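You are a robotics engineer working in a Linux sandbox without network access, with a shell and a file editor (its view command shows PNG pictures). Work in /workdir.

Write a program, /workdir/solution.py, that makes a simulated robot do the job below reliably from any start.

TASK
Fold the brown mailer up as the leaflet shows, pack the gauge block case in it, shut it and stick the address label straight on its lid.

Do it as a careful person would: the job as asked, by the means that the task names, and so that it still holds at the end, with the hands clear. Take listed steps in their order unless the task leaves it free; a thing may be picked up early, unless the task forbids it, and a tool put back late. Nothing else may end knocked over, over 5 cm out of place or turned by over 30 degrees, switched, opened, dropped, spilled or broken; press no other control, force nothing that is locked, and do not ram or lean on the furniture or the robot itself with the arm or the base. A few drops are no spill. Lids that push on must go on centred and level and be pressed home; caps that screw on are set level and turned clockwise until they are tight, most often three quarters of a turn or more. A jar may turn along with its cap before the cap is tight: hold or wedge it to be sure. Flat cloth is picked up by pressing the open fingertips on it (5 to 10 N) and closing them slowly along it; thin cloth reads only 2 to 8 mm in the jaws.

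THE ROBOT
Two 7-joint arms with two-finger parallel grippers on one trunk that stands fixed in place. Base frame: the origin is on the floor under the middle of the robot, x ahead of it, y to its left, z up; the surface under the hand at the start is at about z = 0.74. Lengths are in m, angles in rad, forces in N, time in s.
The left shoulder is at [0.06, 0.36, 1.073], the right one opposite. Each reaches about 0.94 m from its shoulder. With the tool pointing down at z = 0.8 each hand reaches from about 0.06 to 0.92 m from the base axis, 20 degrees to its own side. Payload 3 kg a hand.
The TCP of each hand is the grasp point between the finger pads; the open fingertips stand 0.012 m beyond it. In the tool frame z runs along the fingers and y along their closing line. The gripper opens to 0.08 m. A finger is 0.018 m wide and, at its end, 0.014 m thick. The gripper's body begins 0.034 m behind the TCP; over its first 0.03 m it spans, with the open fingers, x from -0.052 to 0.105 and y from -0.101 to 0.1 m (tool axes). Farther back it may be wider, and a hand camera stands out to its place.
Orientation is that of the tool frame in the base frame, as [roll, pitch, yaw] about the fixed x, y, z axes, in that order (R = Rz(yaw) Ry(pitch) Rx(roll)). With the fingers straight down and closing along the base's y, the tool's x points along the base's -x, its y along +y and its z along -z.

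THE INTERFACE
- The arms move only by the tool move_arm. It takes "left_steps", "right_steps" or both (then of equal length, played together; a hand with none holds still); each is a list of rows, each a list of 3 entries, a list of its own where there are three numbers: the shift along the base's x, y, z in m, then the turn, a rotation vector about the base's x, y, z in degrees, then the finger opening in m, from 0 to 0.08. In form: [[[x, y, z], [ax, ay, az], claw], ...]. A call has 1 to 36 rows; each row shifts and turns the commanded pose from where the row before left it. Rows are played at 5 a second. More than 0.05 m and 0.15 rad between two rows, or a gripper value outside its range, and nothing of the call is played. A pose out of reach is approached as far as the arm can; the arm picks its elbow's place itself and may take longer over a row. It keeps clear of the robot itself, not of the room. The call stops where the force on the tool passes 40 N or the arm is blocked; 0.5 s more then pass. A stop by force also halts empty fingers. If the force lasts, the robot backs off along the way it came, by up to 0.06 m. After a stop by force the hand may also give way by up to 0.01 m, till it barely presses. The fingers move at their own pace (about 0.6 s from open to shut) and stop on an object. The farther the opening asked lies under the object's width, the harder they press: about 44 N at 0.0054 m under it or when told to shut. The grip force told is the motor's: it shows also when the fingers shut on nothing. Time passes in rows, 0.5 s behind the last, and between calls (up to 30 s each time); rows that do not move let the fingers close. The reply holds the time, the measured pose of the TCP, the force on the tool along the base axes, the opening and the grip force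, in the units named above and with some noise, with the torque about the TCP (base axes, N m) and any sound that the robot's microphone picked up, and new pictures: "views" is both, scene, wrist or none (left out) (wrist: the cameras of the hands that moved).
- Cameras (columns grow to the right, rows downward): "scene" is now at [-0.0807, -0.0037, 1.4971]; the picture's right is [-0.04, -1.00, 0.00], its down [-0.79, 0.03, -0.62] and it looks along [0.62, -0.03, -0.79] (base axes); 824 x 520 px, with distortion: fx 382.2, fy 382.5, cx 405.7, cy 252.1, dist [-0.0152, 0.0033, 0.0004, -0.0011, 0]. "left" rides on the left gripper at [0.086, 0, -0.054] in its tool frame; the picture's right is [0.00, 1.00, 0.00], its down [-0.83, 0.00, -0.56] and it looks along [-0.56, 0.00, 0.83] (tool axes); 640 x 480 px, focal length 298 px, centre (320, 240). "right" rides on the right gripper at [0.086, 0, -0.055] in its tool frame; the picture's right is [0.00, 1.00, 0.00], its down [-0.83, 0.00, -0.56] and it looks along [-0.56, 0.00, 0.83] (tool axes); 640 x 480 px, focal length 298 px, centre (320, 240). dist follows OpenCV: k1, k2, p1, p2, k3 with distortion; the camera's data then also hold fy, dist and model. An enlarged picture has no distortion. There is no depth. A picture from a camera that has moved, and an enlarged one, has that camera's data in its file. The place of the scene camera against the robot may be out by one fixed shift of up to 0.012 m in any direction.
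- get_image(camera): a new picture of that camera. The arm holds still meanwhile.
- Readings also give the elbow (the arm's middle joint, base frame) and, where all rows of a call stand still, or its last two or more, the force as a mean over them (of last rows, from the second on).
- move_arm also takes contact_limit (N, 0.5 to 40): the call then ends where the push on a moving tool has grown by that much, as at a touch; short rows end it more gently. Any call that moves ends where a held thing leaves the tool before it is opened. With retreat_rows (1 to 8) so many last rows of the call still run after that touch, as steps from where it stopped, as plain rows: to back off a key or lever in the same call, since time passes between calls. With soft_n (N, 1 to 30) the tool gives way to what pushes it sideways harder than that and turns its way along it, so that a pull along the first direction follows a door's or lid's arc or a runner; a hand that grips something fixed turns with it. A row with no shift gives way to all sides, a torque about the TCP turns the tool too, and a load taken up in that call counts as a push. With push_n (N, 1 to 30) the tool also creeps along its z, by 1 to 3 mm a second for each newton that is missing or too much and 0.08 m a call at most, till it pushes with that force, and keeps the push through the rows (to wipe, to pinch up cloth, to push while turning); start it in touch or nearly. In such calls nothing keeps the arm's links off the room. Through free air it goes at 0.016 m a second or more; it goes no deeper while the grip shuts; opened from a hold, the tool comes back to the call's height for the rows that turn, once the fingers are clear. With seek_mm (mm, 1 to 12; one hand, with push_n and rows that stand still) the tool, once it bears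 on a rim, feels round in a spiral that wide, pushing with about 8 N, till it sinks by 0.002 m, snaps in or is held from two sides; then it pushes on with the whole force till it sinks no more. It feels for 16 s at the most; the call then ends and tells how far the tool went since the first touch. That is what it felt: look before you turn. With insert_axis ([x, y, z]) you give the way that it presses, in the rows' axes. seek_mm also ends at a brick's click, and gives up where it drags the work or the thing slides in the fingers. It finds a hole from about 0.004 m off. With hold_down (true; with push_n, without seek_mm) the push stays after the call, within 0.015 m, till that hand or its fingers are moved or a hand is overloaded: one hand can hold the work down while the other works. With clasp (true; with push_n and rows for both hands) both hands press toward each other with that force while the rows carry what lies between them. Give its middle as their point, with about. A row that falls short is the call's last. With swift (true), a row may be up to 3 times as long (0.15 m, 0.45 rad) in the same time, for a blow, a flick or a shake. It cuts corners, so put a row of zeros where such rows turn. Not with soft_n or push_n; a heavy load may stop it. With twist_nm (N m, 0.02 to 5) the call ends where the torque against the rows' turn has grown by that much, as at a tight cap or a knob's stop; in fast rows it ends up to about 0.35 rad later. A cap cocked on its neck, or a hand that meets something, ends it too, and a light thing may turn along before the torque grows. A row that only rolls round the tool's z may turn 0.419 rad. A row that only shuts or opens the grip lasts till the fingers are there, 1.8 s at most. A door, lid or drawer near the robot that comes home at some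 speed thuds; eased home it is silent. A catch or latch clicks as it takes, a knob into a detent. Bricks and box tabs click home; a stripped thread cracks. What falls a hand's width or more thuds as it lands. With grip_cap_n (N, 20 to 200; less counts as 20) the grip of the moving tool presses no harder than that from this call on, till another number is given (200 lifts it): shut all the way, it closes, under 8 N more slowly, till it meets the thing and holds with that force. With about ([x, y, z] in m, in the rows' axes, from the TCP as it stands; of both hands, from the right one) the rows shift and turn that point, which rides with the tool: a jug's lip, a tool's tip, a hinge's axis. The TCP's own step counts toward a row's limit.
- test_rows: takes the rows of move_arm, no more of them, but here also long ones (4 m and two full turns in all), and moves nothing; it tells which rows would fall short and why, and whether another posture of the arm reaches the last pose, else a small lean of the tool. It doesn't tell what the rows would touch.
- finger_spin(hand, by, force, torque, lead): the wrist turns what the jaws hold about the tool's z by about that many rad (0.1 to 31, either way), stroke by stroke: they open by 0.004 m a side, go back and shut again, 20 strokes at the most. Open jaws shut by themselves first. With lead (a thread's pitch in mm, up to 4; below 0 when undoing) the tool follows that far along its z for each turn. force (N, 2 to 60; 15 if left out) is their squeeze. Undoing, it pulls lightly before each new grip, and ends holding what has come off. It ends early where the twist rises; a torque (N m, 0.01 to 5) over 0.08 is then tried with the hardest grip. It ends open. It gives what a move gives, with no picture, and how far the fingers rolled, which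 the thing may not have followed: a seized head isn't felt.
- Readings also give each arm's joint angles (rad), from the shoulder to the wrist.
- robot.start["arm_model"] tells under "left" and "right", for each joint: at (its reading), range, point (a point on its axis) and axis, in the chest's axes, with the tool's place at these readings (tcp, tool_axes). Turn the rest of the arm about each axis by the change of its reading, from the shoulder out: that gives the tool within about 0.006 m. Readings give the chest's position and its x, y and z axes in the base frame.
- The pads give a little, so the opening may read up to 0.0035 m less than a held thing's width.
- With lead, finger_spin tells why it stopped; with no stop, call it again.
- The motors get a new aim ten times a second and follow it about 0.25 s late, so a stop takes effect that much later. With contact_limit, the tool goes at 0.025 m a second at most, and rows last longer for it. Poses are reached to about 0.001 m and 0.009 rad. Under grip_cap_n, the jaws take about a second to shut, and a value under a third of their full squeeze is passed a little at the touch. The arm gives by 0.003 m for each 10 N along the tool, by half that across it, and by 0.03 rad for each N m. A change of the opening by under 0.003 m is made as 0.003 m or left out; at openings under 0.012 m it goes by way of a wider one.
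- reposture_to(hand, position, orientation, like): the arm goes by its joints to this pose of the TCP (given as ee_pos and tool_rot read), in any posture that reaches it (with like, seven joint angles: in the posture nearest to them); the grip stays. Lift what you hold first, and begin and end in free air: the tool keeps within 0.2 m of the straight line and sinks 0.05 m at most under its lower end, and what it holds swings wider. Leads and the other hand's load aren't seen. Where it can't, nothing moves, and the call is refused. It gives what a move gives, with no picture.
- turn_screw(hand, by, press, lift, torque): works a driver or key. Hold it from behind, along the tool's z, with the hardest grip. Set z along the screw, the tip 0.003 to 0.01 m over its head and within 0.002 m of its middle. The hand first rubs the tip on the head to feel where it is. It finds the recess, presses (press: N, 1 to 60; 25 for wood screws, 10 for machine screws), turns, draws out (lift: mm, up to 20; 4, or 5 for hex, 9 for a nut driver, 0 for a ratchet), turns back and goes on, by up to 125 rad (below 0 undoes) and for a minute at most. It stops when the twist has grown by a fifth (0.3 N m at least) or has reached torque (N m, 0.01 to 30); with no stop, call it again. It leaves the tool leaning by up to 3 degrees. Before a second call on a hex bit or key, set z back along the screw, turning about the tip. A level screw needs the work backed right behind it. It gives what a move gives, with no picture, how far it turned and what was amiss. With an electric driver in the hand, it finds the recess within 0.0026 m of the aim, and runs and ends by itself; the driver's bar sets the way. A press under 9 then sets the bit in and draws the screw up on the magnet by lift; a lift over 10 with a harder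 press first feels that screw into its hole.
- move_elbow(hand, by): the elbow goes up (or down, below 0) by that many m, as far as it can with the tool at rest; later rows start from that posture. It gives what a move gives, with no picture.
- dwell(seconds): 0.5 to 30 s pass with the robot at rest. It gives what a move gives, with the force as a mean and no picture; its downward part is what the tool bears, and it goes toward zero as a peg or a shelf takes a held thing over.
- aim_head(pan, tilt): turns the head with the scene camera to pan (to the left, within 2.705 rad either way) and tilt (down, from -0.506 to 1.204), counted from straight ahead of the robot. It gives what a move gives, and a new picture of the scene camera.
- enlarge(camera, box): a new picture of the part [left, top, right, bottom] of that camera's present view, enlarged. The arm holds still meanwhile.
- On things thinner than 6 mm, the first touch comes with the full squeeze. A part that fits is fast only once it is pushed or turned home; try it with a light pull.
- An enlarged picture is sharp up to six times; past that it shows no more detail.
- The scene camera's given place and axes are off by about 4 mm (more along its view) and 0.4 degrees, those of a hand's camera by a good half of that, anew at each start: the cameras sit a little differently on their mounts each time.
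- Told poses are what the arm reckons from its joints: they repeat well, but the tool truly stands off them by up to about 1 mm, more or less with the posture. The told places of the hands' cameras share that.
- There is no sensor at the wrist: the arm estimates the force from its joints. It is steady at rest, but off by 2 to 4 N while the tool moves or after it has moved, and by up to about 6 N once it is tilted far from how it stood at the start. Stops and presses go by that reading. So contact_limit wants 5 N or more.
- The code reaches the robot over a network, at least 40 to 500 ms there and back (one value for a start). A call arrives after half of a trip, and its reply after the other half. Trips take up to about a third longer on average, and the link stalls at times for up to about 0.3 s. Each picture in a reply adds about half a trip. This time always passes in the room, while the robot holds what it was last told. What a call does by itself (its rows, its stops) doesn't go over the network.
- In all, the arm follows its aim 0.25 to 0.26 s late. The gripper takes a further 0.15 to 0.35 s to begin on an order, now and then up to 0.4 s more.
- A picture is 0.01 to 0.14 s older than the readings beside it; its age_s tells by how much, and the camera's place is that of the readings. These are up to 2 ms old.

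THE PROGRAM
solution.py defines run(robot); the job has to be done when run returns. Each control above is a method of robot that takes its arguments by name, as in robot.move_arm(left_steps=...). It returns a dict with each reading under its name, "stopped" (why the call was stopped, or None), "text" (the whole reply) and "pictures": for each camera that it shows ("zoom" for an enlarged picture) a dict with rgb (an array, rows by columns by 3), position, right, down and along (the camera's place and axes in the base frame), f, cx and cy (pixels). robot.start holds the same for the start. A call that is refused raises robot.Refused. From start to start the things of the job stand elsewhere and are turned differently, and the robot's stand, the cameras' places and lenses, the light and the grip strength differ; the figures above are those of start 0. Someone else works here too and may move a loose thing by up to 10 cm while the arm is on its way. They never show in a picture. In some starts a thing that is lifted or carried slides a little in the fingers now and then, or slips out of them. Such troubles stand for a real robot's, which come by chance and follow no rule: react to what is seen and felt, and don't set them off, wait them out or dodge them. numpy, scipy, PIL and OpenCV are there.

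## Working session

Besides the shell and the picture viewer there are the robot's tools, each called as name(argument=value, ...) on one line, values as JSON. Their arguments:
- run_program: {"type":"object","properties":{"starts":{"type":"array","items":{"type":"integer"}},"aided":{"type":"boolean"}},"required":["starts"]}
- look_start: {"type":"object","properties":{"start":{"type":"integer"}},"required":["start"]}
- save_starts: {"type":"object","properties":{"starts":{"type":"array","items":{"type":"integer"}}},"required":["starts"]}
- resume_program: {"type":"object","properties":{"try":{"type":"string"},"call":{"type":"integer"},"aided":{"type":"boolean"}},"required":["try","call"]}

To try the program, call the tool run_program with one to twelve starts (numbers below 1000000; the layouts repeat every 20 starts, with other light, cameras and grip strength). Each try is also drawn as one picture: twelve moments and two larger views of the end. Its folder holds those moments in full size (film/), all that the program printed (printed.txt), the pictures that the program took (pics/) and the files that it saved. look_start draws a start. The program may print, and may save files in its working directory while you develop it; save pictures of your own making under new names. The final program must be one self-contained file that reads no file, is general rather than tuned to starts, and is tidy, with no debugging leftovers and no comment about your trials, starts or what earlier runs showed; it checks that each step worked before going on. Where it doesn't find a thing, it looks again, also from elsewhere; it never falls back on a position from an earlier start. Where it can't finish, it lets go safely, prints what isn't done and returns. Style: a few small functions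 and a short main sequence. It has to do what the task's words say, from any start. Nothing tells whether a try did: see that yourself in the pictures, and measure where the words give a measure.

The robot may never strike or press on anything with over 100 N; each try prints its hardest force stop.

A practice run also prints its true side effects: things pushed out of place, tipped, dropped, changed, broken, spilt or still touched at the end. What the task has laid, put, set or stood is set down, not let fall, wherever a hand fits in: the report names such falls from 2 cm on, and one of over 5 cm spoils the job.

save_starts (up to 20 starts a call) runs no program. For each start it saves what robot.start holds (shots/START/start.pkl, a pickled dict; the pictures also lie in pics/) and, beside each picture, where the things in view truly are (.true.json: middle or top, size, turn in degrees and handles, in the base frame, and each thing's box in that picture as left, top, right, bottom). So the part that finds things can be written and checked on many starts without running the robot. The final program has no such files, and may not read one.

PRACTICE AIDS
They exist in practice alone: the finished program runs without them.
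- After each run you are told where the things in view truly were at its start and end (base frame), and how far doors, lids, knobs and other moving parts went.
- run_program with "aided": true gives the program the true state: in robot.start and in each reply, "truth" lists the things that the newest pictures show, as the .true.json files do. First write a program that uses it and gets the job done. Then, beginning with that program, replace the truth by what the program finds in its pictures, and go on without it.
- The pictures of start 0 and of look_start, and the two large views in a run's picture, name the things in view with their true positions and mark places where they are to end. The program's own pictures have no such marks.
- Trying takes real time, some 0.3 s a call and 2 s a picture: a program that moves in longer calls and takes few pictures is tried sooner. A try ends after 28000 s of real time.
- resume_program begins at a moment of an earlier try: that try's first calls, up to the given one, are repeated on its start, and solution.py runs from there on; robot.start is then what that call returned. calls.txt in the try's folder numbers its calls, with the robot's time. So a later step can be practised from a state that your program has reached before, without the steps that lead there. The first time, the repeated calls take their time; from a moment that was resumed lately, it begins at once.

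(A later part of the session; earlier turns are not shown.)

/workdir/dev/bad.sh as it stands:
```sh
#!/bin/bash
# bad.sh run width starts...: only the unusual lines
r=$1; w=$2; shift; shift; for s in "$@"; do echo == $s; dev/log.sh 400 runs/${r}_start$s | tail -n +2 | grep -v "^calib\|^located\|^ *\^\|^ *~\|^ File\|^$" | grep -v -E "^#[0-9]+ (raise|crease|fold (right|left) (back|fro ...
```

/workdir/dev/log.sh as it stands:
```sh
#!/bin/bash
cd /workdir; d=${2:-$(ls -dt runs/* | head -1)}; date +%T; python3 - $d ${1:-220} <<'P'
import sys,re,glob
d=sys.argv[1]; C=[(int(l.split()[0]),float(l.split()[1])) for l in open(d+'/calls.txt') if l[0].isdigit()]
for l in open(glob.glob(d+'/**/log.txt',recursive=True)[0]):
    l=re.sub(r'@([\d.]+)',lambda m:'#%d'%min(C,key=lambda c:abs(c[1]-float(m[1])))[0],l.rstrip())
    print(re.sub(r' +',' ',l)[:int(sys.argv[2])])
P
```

run_program(starts=[40,42,43,51,53,59], aided=true)

```text
start 40: the program ran to its end; ended at 1913 s after 1133 calls; force stops 0; side effects: none; picture: runs/085_start40/film.png
truly, at the start (base frame, m): brown mailer middle [0.465, -0.039, 0.741], turned -104.0 degrees; gauge block case middle [0.558, -0.265, 0.752], turned -106.0 degrees; brown mailer inside top [0.469, -0.04, 0.743], turned -104.0 degrees; address label middle [0.559, 0.198, 0.815], turned -59.0 degrees; small round plug gauge middle [0.48, -0.407, 0.786], turned -90.0 degrees; triangle plug gauge middle [0.536, -0.407, 0.786], turned -90.0 degrees; label feeder middle [0.596, 0.221, 0.777], turned -59.0 degrees; large round plug gauge middle [0.592, -0.407, 0.786], turned -90.0 degrees; square plug gauge middle [0.424, -0.407, 0.786], turned -90.0 degrees; brown mailer left inner wall middle [0.506, 0.124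, 0.741], turned to 0.0 degrees (shut 90.0, open 0.0); gauge holder middle [0.508, -0.407, 0.748], turned -90.0 degrees; brown mailer left wall top middle [0.499, 0.097, 0.741], turned to 0.0 degrees (shut 90.0, open 0.0); brown mailer left outer wall middle [0.492, 0.07, 0.741], turned to -0.0 degrees (shut 90.0, open 0.0); brown mailer left front ear middle [0.418, 0.083, 0.741], turned to -0.0 degrees (shut 90.0, open 0.0); brown mailer right inner wall middle [0.424, -0.202, 0.741], turned to 0.0 degrees (shut 90.0, open 0.0); brown mailer right back ear middle [0.512, -0.162, 0.741], turned to 0.0 degrees (shut 90.0, open 0.0)
truly, at the end (base frame, m): brown mailer middle [0.413, -0.013, 0.741], turned -73.0 degrees; address label middle [0.423, -0.032, 0.79], turned -73.0 degrees; square plug gauge middle [0.424, -0.407, 0.786], turned -90.0 degrees; small round plug gauge middle [0.48, -0.407, 0.786], turned -90.0 degrees; triangle plug gauge middle [0.536, -0.407, 0.786], turned -90.0 degrees; gauge holder middle [0.508, -0.407, 0.748], turned -90.0 degrees; large round plug gauge middle [0.592, -0.407, 0.786], turned -90.0 degrees; valve block middle [0.498, -0.562, 0.753], turned -90.0 degrees; label feeder middle [0.596, 0.22, 0.777], turned -59.0 degrees; brown mailer right wall top middle [0.438, -0.095, 0.791], turned to 85.7 degrees (shut 90.0, open 0.0); brown mailer right front ear middle [0.409, -0.103, 0.765], turned to 89.4 degrees (shut 90.0, open 0.0); brown mailer right outer wall middle [0.439, -0.098, 0.766], turned to 89.4 degrees (shut 90.0, open 0.0); brown mailer right inner wall middle [0.437, -0.091, 0.767], turned to 93.4 degrees (shut 90.0, open 0.0); brown mailer right lid wing middle [0.436, -0.086, 0.77], turned to 91.9 degrees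 (shut 90.0, open 0.0); brown mailer left wall top middle [0.388, 0.068, 0.791], turned to 79.1 degrees (shut 90.0, open 0.0); brown mailer left outer wall middle [0.387, 0.071, 0.766], turned to 89.5 degrees (shut 90.0, open 0.0)
truly, parts that move: brown mailer left inner wall turns from 90 (shut) to 0 (open) degrees: 0 at the start, 0 to 131.9 on the way, 100 at the end; brown mailer left wall top turns from 90 (shut) to 0 (open) degrees: 0 at the start, -0.7 to 81.4 on the way, 79.1 at the end; brown mailer left outer wall turns from 90 (shut) to 0 (open) degrees: -0 at the start, -0 to 90.6 on the way, 89.5 at the end; brown mailer left front ear turns from 90 (shut) to 0 (open) degrees: -0 at the start, -40 to 153.5 on the way, 89.4 at the end; brown mailer right inner wall turns from 90 (shut) to 0 (open) degrees: 0 at the start, 0 to 135 on the way, 93.4 at the end; brown mailer right back ear turns from 90 (shut) to 0 (open) degrees: 0 at the start, -29.5 to 150 on the way, 89.4 at the end; brown mailer right wall top turns from 90 (shut) to 0 (open) degrees: 0 at the start, -0.6 to 87.8 on the way, 85.7 at the end; brown mailer right lid wing turns from 90 (shut) to 0 (open) degrees: 0 at the start, 0 to 156.2 on the way, 91.9 at the end

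start 42: the program ran to its end; ended at 1925 s after 1028 calls; force stops 0; side effects: none; picture: runs/085_start42/film.png
truly, at the start (base frame, m): brown mailer middle [0.54, -0.134, 0.741], turned -63.0 degrees; gauge block case middle [0.811, -0.262, 0.752], turned 168.0 degrees; brown mailer inside top [0.544, -0.133, 0.743], turned -63.0 degrees; address label middle [0.688, 0.26, 0.815], turned -79.0 degrees; small round plug gauge middle [0.58, -0.357, 0.786], turned -90.0 degrees; square plug gauge middle [0.524, -0.357, 0.786], turned -90.0 degrees; triangle plug gauge middle [0.636, -0.357, 0.786], turned -90.0 degrees; large round plug gauge middle [0.692, -0.357, 0.786], turned -90.0 degrees; gauge holder middle [0.608, -0.357, 0.748], turned -90.0 degrees; label feeder middle [0.731, 0.268, 0.777], turned -79.0 degrees; brown mailer right inner wall middle [0.618, -0.284, 0.741], turned to 0.0 degrees (shut 90.0, open 0.0); brown mailer right front ear middle [0.523, -0.265, 0.741], turned to -0.0 degrees (shut 90.0, open 0.0); brown mailer right wall top middle [0.605, -0.259, 0.741], turned to 0.0 degrees (shut 90.0, open 0.0); valve block middle [0.598, -0.512, 0.753], turned -90.0 degrees; brown mailer left lid wing middle [0.633, 0.02, 0.741], turned to 0.0 degrees (shut 90.0, open 0.0); brown mailer right outer wall middle [0.592, -0.235, 0.741], turned to -0.0 degrees (shut 90.0, open 0.0)
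truly, at the end (base frame, m): brown mailer middle [0.497, 0.114, 0.741], turned -84.0 degrees; gauge block case middle [0.815, -0.266, 0.752], turned 160.0 degrees; brown mailer inside top [0.501, 0.114, 0.743], turned -84.0 degrees; address label middle [0.688, 0.26, 0.815], turned -79.0 degrees; square plug gauge middle [0.524, -0.357, 0.786], turned -90.0 degrees; small round plug gauge middle [0.58, -0.357, 0.786], turned -90.0 degrees; brown mailer left lid wing middle [0.523, 0.193, 0.843], turned to 94.4 degrees (shut 90.0, open 0.0); brown mailer left wall top middle [0.487, 0.199, 0.791], turned to 81.9 degrees (shut 90.0, open 0.0); triangle plug gauge middle [0.636, -0.357, 0.786], turned -90.0 degrees; brown mailer tuck flap middle [0.549, 0.119, 0.913], turned to 0.9 degrees (shut 90.0, open 0.0); brown mailer left front ear middle [0.458, 0.195, 0.765], turned to 89.4 degrees (shut 90.0, open 0.0); brown mailer left outer wall middle [0.487, 0.202, 0.766], turned to 89.5 degrees (shut 90.0, open 0.0); valve block middle [0.598, -0.512, 0.753], turned -90.0 degrees; gauge holder middle [0.608, -0.357, 0.748], turned -90.0 degrees; brown mailer left inner wall middle [0.488, 0.195, 0.767], turned to 97.2 degrees (shut 90.0, open 0.0); brown mailer lid middle [0.549, 0.12, 0.841], turned to 0.3 degrees (shut 90.0, open 0.0)
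truly, parts that move: brown mailer right inner wall turns from 90 (shut) to 0 (open) degrees: 0 at the start, 0 to 141 on the way, 92.2 at the end; brown mailer right front ear turns from 90 (shut) to 0 (open) degrees: -0 at the start, -39.7 to 154 on the way, 89.4 at the end; brown mailer right wall top turns from 90 (shut) to 0 (open) degrees: 0 at the start, -0.6 to 88.7 on the way, 87 at the end; brown mailer left lid wing turns from 90 (shut) to 0 (open) degrees: 0 at the start, 0 to 160.4 on the way, 94.4 at the end; brown mailer right outer wall turns from 90 (shut) to 0 (open) degrees: -0 at the start, -0.1 to 90.6 on the way, 89.4 at the end; brown mailer right back ear turns from 90 (shut) to 0 (open) degrees: 0 at the start, -27.8 to 150.7 on the way, 89.4 at the end; brown mailer front wall turns from 90 (shut) to 0 (open) degrees: 0 at the start, 0 to 149.5 on the way, 90.1 at the end; brown mailer left front ear turns from 90 (shut) to 0 (open) degrees: -0 at the start, -39.7 to 154.8 on the way, 89.4 at the end

start 43: the program ran to its end; ended at 1760 s after 1117 calls; force stops 0; side effects: none; picture: runs/085_start43/film.png
truly, at the start (base frame, m): brown mailer middle [0.439, 0.055, 0.741], turned -91.0 degrees; gauge block case middle [0.638, -0.16, 0.752], turned 154.0 degrees; brown mailer inside top [0.443, 0.055, 0.743], turned -91.0 degrees; address label middle [0.587, 0.318, 0.815], turned -95.0 degrees; triangle plug gauge middle [0.536, -0.357, 0.786], turned -90.0 degrees; small round plug gauge middle [0.48, -0.357, 0.786], turned -90.0 degrees; large round plug gauge middle [0.592, -0.357, 0.786], turned -90.0 degrees; square plug gauge middle [0.424, -0.357, 0.786], turned -90.0 degrees; brown mailer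 right inner wall middle [0.436, -0.113, 0.741], turned to 0.0 degrees (shut 90.0, open 0.0); gauge holder middle [0.508, -0.357, 0.748], turned -90.0 degrees; brown mailer right wall top middle [0.436, -0.086, 0.741], turned to 0.0 degrees (shut 90.0, open 0.0); brown mailer right back ear middle [0.512, -0.054, 0.741], turned to 0.0 degrees (shut 90.0, open 0.0); brown mailer right lid wing middle [0.591, -0.043, 0.741], turned to 0.0 degrees (shut 90.0, open 0.0); brown mailer right outer wall middle [0.437, -0.058, 0.741], turned to -0.0 degrees (shut 90.0, open 0.0); brown mailer right front ear middle [0.361, -0.051, 0.741], turned to -0.0 degrees (shut 90.0, open 0.0); brown mailer back wall middle [0.516, 0.053, 0.741], turned to -0.0 degrees (shut 90.0, open 0.0)
truly, at the end (base frame, m): brown mailer middle [0.496, 0.129, 0.741], turned -77.0 degrees; address label middle [0.36, 0.427, 0.996], turned -90.0 degrees; square plug gauge middle [0.424, -0.357, 0.786], turned -90.0 degrees; small round plug gauge middle [0.48, -0.357, 0.786], turned -90.0 degrees; triangle plug gauge middle [0.536, -0.357, 0.786], turned -90.0 degrees; valve block middle [0.498, -0.512, 0.753], turned -90.0 degrees; gauge holder middle [0.508, -0.357, 0.748], turned -90.0 degrees; large round plug gauge middle [0.592, -0.357, 0.786], turned -90.0 degrees; brown mailer left wall top middle [0.477, 0.212, 0.791], turned to 87.3 degrees (shut 90.0, open 0.0); brown mailer left outer wall middle [0.476, 0.215, 0.766], turned to 89.4 degrees (shut 90.0, open 0.0); brown mailer left front ear middle [0.448, 0.205, 0.765], turned to 89.4 degrees (shut 90.0, open 0.0); brown mailer left inner wall middle [0.478, 0.209, 0.767], turned to 91.9 degrees (shut 90.0, open 0.0); brown mailer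 left lid wing middle [0.479, 0.203, 0.771], turned to 95.2 degrees (shut 90.0, open 0.0); label feeder middle [0.629, 0.314, 0.777], turned -95.0 degrees; brown mailer lid middle [0.497, 0.129, 0.788], turned to 91.5 degrees (shut 90.0, open 0.0); brown mailer front wall middle [0.445, 0.117, 0.766], turned to 89.3 degrees (shut 90.0, open 0.0)
truly, parts that move: brown mailer right inner wall turns from 90 (shut) to 0 (open) degrees: 0 at the start, 0 to 138.5 on the way, 96.3 at the end; brown mailer right wall top turns from 90 (shut) to 0 (open) degrees: 0 at the start, -0.7 to 84.6 on the way, 82.8 at the end; brown mailer right back ear turns from 90 (shut) to 0 (open) degrees: 0 at the start, -26 to 152 on the way, 89.4 at the end; brown mailer right lid wing turns from 90 (shut) to 0 (open) degrees: 0 at the start, 0 to 157.6 on the way, 91.3 at the end; brown mailer right outer wall turns from 90 (shut) to 0 (open) degrees: -0 at the start, -0 to 90.6 on the way, 89.5 at the end; brown mailer right front ear turns from 90 (shut) to 0 (open) degrees: -0 at the start, -37.8 to 153.4 on the way, 89.4 at the end; brown mailer back wall turns from 90 (shut) to 0 (open) degrees: -0 at the start, -0.1 to 147.2 on the way, 91.1 at the end; brown mailer left inner wall turns from 90 (shut) to 0 (open) degrees: 0 at the start, 0 to 129.3 on the way, 91.9 at the end

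start 51: the program crashed; ended at 597 s after 386 calls; force stops 0; side effects: mailer on the floor; mailer flap is still touched; picture: runs/085_start51/film.png
truly, at the start (base frame, m): brown mailer middle [0.491, -0.011, 0.741], turned 74.0 degrees; gauge block case middle [0.521, -0.216, 0.752], turned 39.0 degrees; brown mailer inside top [0.487, -0.01, 0.743], turned 74.0 degrees; address label middle [0.581, 0.273, 0.815], turned -62.0 degrees; label feeder middle [0.619, 0.294, 0.777], turned -62.0 degrees; large round plug gauge middle [0.592, -0.357, 0.786], turned -90.0 degrees; triangle plug gauge middle [0.536, -0.357, 0.786], turned -90.0 degrees; brown mailer right inner wall middle [0.538, 0.15, 0.741], turned to 0.0 degrees (shut 90.0, open 0.0); brown mailer right wall top middle [0.53, 0.124, 0.741], turned to 0.0 degrees (shut 90.0, open 0.0); small round plug gauge middle [0.48, -0.357, 0.786], turned -90.0 degrees; mailer leaflet middle [0.835, 0.065, 0.873], turned -83.0 degrees; brown mailer right front ear middle [0.594, 0.071, 0.741], turned to -0.0 degrees (shut 90.0, open 0.0); brown mailer right outer wall middle [0.523, 0.097, 0.741], turned to -0.0 degrees (shut 90.0, open 0.0); brown mailer left front ear middle [0.533, -0.136, 0.741], turned to -0.0 degrees (shut 90.0, open 0.0); gauge holder middle [0.508, -0.357, 0.748], turned -90.0 degrees; brown mailer right back ear middle [0.448, 0.113, 0.741], turned to 0.0 degrees (shut 90.0, open 0.0)
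truly, at the end (base frame, m): gauge block case middle [0.521, -0.216, 0.752], turned 39.0 degrees; address label middle [0.581, 0.273, 0.815], turned -62.0 degrees; square plug gauge middle [0.424, -0.357, 0.786], turned -90.0 degrees; small round plug gauge middle [0.48, -0.357, 0.786], turned -90.0 degrees; triangle plug gauge middle [0.536, -0.357, 0.786], turned -90.0 degrees; valve block middle [0.498, -0.512, 0.753], turned -90.0 degrees; gauge holder middle [0.508, -0.357, 0.748], turned -90.0 degrees; large round plug gauge middle [0.592, -0.357, 0.786], turned -90.0 degrees; label feeder middle [0.619, 0.294, 0.777], turned -62.0 degrees
truly, parts that move: brown mailer right inner wall turns from 90 (shut) to 0 (open) degrees: 0 at the start, 0 to 0 on the way, -0 at the end; brown mailer right wall top turns from 90 (shut) to 0 (open) degrees: 0 at the start, 0 to 0.1 on the way, 0.1 at the end; brown mailer right front ear turns from 90 (shut) to 0 (open) degrees: -0 at the start, -30.6 to 0.2 on the way, -13.8 at the end; brown mailer right outer wall turns from 90 (shut) to 0 (open) degrees: -0 at the start, -0 to 0.1 on the way, 0 at the end; brown mailer left front ear turns from 90 (shut) to 0 (open) degrees: -0 at the start, -30.6 to -0 on the way, -13.8 at the end; brown mailer right back ear turns from 90 (shut) to 0 (open) degrees: 0 at the start, 0 to 0.1 on the way, 0.1 at the end; brown mailer front wall turns from 90 (shut) to 0 (open) degrees: 0 at the start, 0 to 147.4 on the way, 86.2 at the end; brown mailer left inner wall turns from 90 (shut) to 0 (open) degrees: 0 at the start, 0 to 0 on the way, 0 at the end
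Traceback (most recent call last):
  File "solution.py", line 1838, in run
    job.look()
    ~~~~~~~~^^
  File "solution.py", line 1729, in look
    try: r=_look(self,changed)
           ~~~~~^^^^^^^^^^^^^^
  File "solution.py", line 1013, in look
    place, folds, share = fit_mailer(self.views(), self.box.place, self.folds, expected)
                                     ~~~~~~~~~~^^
  File "solution.py", line 1717, in views
    v=_views(self); DEV['views']=v; return v
  File "solution.py", line 948, in views
    self.watch(hand)
    ~~~~~~~~~~^^^^^^
  File "solution.py", line 942, in watch
    hand.park(max(x, 400), y - 200 * hand.side)
    ~~~~~~~~~^^^^^^^^^^^^^^^^^^^^^^^^^^^^^^^^^^
  File "solution.py", line 377, in park
    self.prepare(Frame(), [Pose(spot, tool(outward, outward, 20), 0 if self.laden else 80)])
    ~~~~~~~~~~~~^^^^^^^^^^^^^^^^^^^^^^^^^^^^^^^^^^^^^^^^^^^^^^^^^^^^^^^^^^^^^^^^^^^^^^^^^^^^
  File "solution.py", line 1681, in prepare
    try: _prepare(self,frame,path,out)
         ~~~~~~~~^^^^^^^^^^^^^^^^^^^^^
  File "solution.py", line 370, in prepare
    self.link.call("reposture_to", hand=self.name, position=(goal.p / 1000 + TABLE_TOP).tolist(),
    ~~~~~~~~~~~~~~^^^^^^^^^^^^^^^^^^^^^^^^^^^^^^^^^^^^^^^^^^^^^^^^^^^^^^^^^^^^^^^^^^^^^^^^^^^^^^^
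  File "solution.py", line 1660, in call
    st=_call(self,control,**a); note(st)
  File "solution.py", line 241, in call
    raise OutOfReach(f"{control} was refused: {refusal}") from None
<run_path>.OutOfReach: reposture_to was refused: it found no way there; nothing moved

start 53: the program ran to its end; ended at 966 s after 649 calls; force stops 0; side effects: none; picture: runs/085_start53/film.png
truly, at the start (base frame, m): brown mailer middle [0.394, 0.046, 0.741], turned -91.0 degrees; gauge block case middle [0.594, -0.193, 0.752], turned -79.0 degrees; brown mailer inside top [0.398, 0.046, 0.743], turned -91.0 degrees; address label middle [0.494, 0.316, 0.815], turned -90.0 degrees; label feeder middle [0.537, 0.316, 0.777], turned -90.0 degrees; triangle plug gauge middle [0.486, -0.307, 0.786], turned -90.0 degrees; small round plug gauge middle [0.43, -0.307, 0.786], turned -90.0 degrees; large round plug gauge middle [0.542, -0.307, 0.786], turned -90.0 degrees; brown mailer left back ear middle [0.472, 0.152, 0.741], turned to 0.0 degrees (shut 90.0, open 0.0); brown mailer left inner wall middle [0.398, 0.214, 0.741], turned to 0.0 degrees (shut 90.0, open 0.0); brown mailer left lid wing middle [0.55, 0.137, 0.741], turned to 0.0 degrees (shut 90.0, open 0.0); brown mailer left wall top middle [0.397, 0.187, 0.741], turned to 0.0 degrees (shut 90.0, open 0.0); brown mailer right back ear middle [0.467, -0.063, 0.741], turned to 0.0 degrees (shut 90.0, open 0.0); brown mailer right inner wall middle [0.39, -0.122, 0.741], turned to 0.0 degrees (shut 90.0, open 0.0); square plug gauge middle [0.374, -0.307, 0.786], turned -90.0 degrees; brown mailer left outer wall middle [0.397, 0.159, 0.741], turned to -0.0 degrees (shut 90.0, open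 0.0)
truly, at the end (base frame, m): brown mailer middle [0.431, -0.006, 0.742], turned -107.0 degrees; gauge block case middle [0.592, -0.2, 0.752], turned -75.0 degrees; brown mailer inside top [0.435, -0.007, 0.743], turned -107.0 degrees; address label middle [0.494, 0.316, 0.815], turned -90.0 degrees; small round plug gauge middle [0.43, -0.307, 0.786], turned -90.0 degrees; square plug gauge middle [0.374, -0.307, 0.786], turned -90.0 degrees; triangle plug gauge middle [0.486, -0.307, 0.786], turned -90.0 degrees; valve block middle [0.448, -0.462, 0.753], turned -90.0 degrees; large round plug gauge middle [0.542, -0.307, 0.786], turned -90.0 degrees; label feeder middle [0.537, 0.316, 0.777], turned -90.0 degrees; gauge holder middle [0.458, -0.307, 0.748], turned -90.0 degrees; brown mailer right lid wing middle [0.469, -0.117, 0.841], turned to 0.5 degrees (shut 90.0, open 0.0); brown mailer right inner wall middle [0.382, -0.167, 0.742], turned to 0.6 degrees (shut 90.0, open 0.0); brown mailer left inner wall middle [0.48, 0.155, 0.742], turned to 0.4 degrees (shut 90.0, open 0.0); brown mailer right wall top middle [0.39, -0.141, 0.742], turned to -0.6 degrees (shut 90.0, open 0.0); brown mailer left front ear middle [0.405, 0.113, 0.764], turned to -14.9 degrees (shut 90.0, open 0.0)
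truly, parts that move: brown mailer left back ear turns from 90 (shut) to 0 (open) degrees: 0 at the start, -27.4 to 150.8 on the way, 88 at the end; brown mailer left inner wall turns from 90 (shut) to 0 (open) degrees: 0 at the start, 0 to 0.7 on the way, 0.4 at the end; brown mailer left lid wing turns from 90 (shut) to 0 (open) degrees: 0 at the start, 0 to 0.2 on the way, 0.2 at the end; brown mailer left wall top turns from 90 (shut) to 0 (open) degrees: 0 at the start, -0.6 to 0 on the way, -0.4 at the end; brown mailer right back ear turns from 90 (shut) to 0 (open) degrees: 0 at the start, -27.4 to 149.6 on the way, 87.5 at the end; brown mailer right inner wall turns from 90 (shut) to 0 (open) degrees: 0 at the start, 0 to 0.7 on the way, 0.6 at the end; brown mailer left outer wall turns from 90 (shut) to 0 (open) degrees: -0 at the start, -0.1 to 0.5 on the way, 0.2 at the end; brown mailer right wall top turns from 90 (shut) to 0 (open) degrees: 0 at the start, -0.6 to 0.1 on the way, -0.6 at the end

start 59: the program crashed; ended at 764 s after 487 calls; force stops 0; side effects: none; picture: runs/085_start59/film.png
truly, at the start (base frame, m): brown mailer middle [0.547, 0.027, 0.741], turned -100.0 degrees; gauge block case middle [0.643, -0.216, 0.752], turned -71.0 degrees; brown mailer inside top [0.551, 0.026, 0.743], turned -100.0 degrees; address label middle [0.662, 0.229, 0.815], turned -68.0 degrees; triangle plug gauge middle [0.636, -0.357, 0.786], turned -90.0 degrees; small round plug gauge middle [0.58, -0.357, 0.786], turned -90.0 degrees; large round plug gauge middle [0.692, -0.357, 0.786], turned -90.0 degrees; square plug gauge middle [0.524, -0.357, 0.786], turned -90.0 degrees; brown mailer right back ear middle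 [0.602, -0.092, 0.741], turned to 0.0 degrees (shut 90.0, open 0.0); brown mailer right inner wall middle [0.517, -0.138, 0.741], turned to 0.0 degrees (shut 90.0, open 0.0); brown mailer right lid wing middle [0.681, -0.093, 0.741], turned to 0.0 degrees (shut 90.0, open 0.0); brown mailer right wall top middle [0.522, -0.112, 0.741], turned to 0.0 degrees (shut 90.0, open 0.0); gauge holder middle [0.608, -0.357, 0.748], turned -90.0 degrees; brown mailer right outer wall middle [0.527, -0.084, 0.741], turned to -0.0 degrees (shut 90.0, open 0.0); brown mailer left inner wall middle [0.577, 0.193, 0.741], turned to 0.0 degrees (shut 90.0, open 0.0); brown mailer right front ear middle [0.453, -0.065, 0.741], turned to -0.0 degrees (shut 90.0, open 0.0)
truly, at the end (base frame, m): brown mailer middle [0.333, -0.148, 0.048], turned -59.0 degrees; gauge block case middle [0.643, -0.216, 0.752], turned -71.0 degrees; brown mailer inside top [0.329, -0.15, 0.047], turned -59.0 degrees; address label middle [0.662, 0.229, 0.815], turned -68.0 degrees; square plug gauge middle [0.524, -0.357, 0.786], turned -90.0 degrees; small round plug gauge middle [0.58, -0.357, 0.786], turned -90.0 degrees; triangle plug gauge middle [0.636, -0.357, 0.786], turned -90.0 degrees; gauge holder middle [0.608, -0.357, 0.748], turned -90.0 degrees; large round plug gauge middle [0.692, -0.357, 0.786], turned -90.0 degrees; valve block middle [0.598, -0.512, 0.753], turned -90.0 degrees; label feeder middle [0.702, 0.245, 0.777], turned -68.0 degrees
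truly, parts that move: brown mailer right back ear turns from 90 (shut) to 0 (open) degrees: 0 at the start, 0 to 0.4 on the way, 0.4 at the end; brown mailer right inner wall turns from 90 (shut) to 0 (open) degrees: 0 at the start, 0 to 0 on the way, -0 at the end; brown mailer right lid wing turns from 90 (shut) to 0 (open) degrees: 0 at the start, 0 to 0.2 on the way, 0.2 at the end; brown mailer right wall top turns from 90 (shut) to 0 (open) degrees: 0 at the start, 0 to 0 on the way, 0 at the end; brown mailer right outer wall turns from 90 (shut) to 0 (open) degrees: -0 at the start, -0 to 0.3 on the way, -0 at the end; brown mailer left inner wall turns from 90 (shut) to 0 (open) degrees: 0 at the start, 0 to 0 on the way, 0 at the end; brown mailer right front ear turns from 90 (shut) to 0 (open) degrees: -0 at the start, -28.6 to -0 on the way, -12.8 at the end; brown mailer back wall turns from 90 (shut) to 0 (open) degrees: -0 at the start, -0.6 to 0.1 on the way, -0.6 at the end
Traceback (most recent call last):
  File "solution.py", line 1838, in run
    job.look()
    ~~~~~~~~^^
  File "solution.py", line 1729, in look
    try: r=_look(self,changed)
           ~~~~~^^^^^^^^^^^^^^
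  File "solution.py", line 1013, in look
    place, folds, share = fit_mailer(self.views(), self.box.place, self.folds, expected)
                          ~~~~~~~~~~^^^^^^^^^^^^^^^^^^^^^^^^^^^^^^^^^^^^^^^^^^^^^^^^^^^^
  File "solution.py", line 1722, in fit_mailer
    r=_fit(views,place,folds,expected); DEV['share']=float(r[2])
  File "solution.py", line 645, in fit_mailer
    values, share = match(views, predict, values, [3, 3, 1.5] + [1] * len(names), (5, 3))
                    ~~~~~^^^^^^^^^^^^^^^^^^^^^^^^^^^^^^^^^^^^^^^^^^^^^^^^^^^^^^^^^^^^^^^^
  File "solution.py", line 523, in match
    offsets = view.edge_offsets(pixels, normals, reach, contrast(view))
  File "solution.py", line 504, in edge_offsets
    profile = sample(contrast, pixels[:, None] + steps[:, None] * normals[:, None], np.nan)
  File "solution.py", line 438, in sample
    values = cv2.remap(image, rows, None, cv2.INTER_LINEAR, borderValue=outside)
cv2.error: OpenCV(4.12.0) /io/opencv/modules/imgproc/src/imgwarp.cpp:1703: error: (-215:Assertion failed) !_map1.empty() in function 'remap'
```

```bash
cd /workdir; dev/bad.sh 085 200 51 59 53 | grep -v "^ *File"
```

```text
== 51
 table left -2.00 [0.3 0.5 0.4]
 table left -2.00 [-1 0.9 -1.7]
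#344 >> heard: thud
OUT 0 28 28 28 28 28 28 28 28 28 28 28 28 28 28 28 28 28 28 28 28 28 28
OUT 20 28 28 28 28 28 28 28 28 28 28 28 28 28 28 28 28 28 28 28 28 28 28
OUT -12 28 28 28 28 28 28 28 28 28 28 28 28 28 0 0 0 0 0 0 0 0 0
 low share [ 521.9 -389.5 -87.6] 0.14 FW=90 BW=54 LFE=-14 RFE=-14
 ease pinch left -1.50 1
== 59
 table left -2.00 [ 0.2 -0.6 0.6]
#425 >> heard: thud
OUT 0 25 25 25!! 25! 25! 25!! 25! 25!! 25!! 25!! 25 27 25!! 25 25!! 25 25!! 25 25 25!! 25! 25!
OUT 20 29 29 29 29 29 29 29 29 29 29 29 29 29 29 29 29 29 29 29 29 29 29
OUT -12 29 29 29 29 29 29 29 29 29!! 0 0 0 0 0 0 0 0 0 0 0 0 0
== 53
OUT 0 28 28 28 28 28 28 28 28 28 28 28 28 28 28 28 28 28 28 28 28 28 28
OUT 20 28 28 28 28 28 28 28 28 28 28 28 28 28 28 28 28 28 28 28 28 28 28
OUT -12 28 28 28 28 28 28 28 28 28 28 28 28 28 28 28 28 28 28 28 28 28 28
#299 >> left hand out of reach, : row 3 (row 3: joint 1, 6 at its end (1 is at the shoulder); short by 0.014 m and 0.0 rad)
#301 >> left hand out of reach, : row 1 (row 1: joint 1, 6 at its end (1 is at the shoulder); short by 0.026 m and 0.0 rad)
#303 >> left hand out of reach, : row 1 (row 1: joint 1, 6 at its end (1 is at the shoulder); short by 0.024 m and 0.0 rad)
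#305 >> left hand out of reach, : row 1 (row 1: joint 1, 6 at its end (1 is at the shoulder); short by 0.022 m and 0.0 rad)
#307 >> left hand out of reach, : row 1 (row 1: joint 1, 6 at its end (1 is at the shoulder); short by 0.025 m and 0.0 rad)
#309 >> left hand out of reach, : row 1 (row 1: joint 1, 6 at its end (1 is at the shoulder); short by 0.024 m and 0.0 rad)
#460 MOVED gauge block case [0.594, -0.193, 0.752] -79.00 -> [0.592, -0.2, 0.752] -75.00 0 [0.3903, 0.1851, 0.7577] [0.4119, -0.0804, 0.7775]
#617 MOVED mailer leaflet [0.776, 0.091, 0.873] -88.00 -> [0.789, 0.092, 0.873] -85.00 0 [0.5946, 0.0943, 0.9999] [0.3857, -0.1579, 1.0002]
#631 >> stopped in row 5 (right hand): the arm was blocked (arm near the robot's body)
GAVE UP fold the left back ear stopped in row 5 (right hand): the arm was blocked (arm near the robot's body); the commanded pose is now the measured one
 at FW=87 BW=80 LBE=88 LFE=-15 RBE=88 RFE=90 [ 431 -6 -107] [-145.4 30 260.1] [-0.2 0.6 0.8] [156.2 -1.8 98.1] [-1.8 1.3 0.5]
#636 >> right hand out of reach, : row 4 (row 4: joint 5, 6 at its end (1 is at the shoulder); short by 0.005 m and 0.0 rad)
#638 >> right hand out of reach, : row 1 (row 1: joint 5, 6 at its end (1 is at the shoulder); short by 0.021 m and 0.0 rad)
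#640 >> right hand out of reach, : row 1 (row 1: joint 5, 6 at its end (1 is at the shoulder); short by 0.016 m and 0.0 rad)
END addre [-326.3 -33.9 75 ] 17.00 0 gauge [138.5 210.7 12 ] 32.00 0 L=0 TF=1 FW=87 BW=80
```

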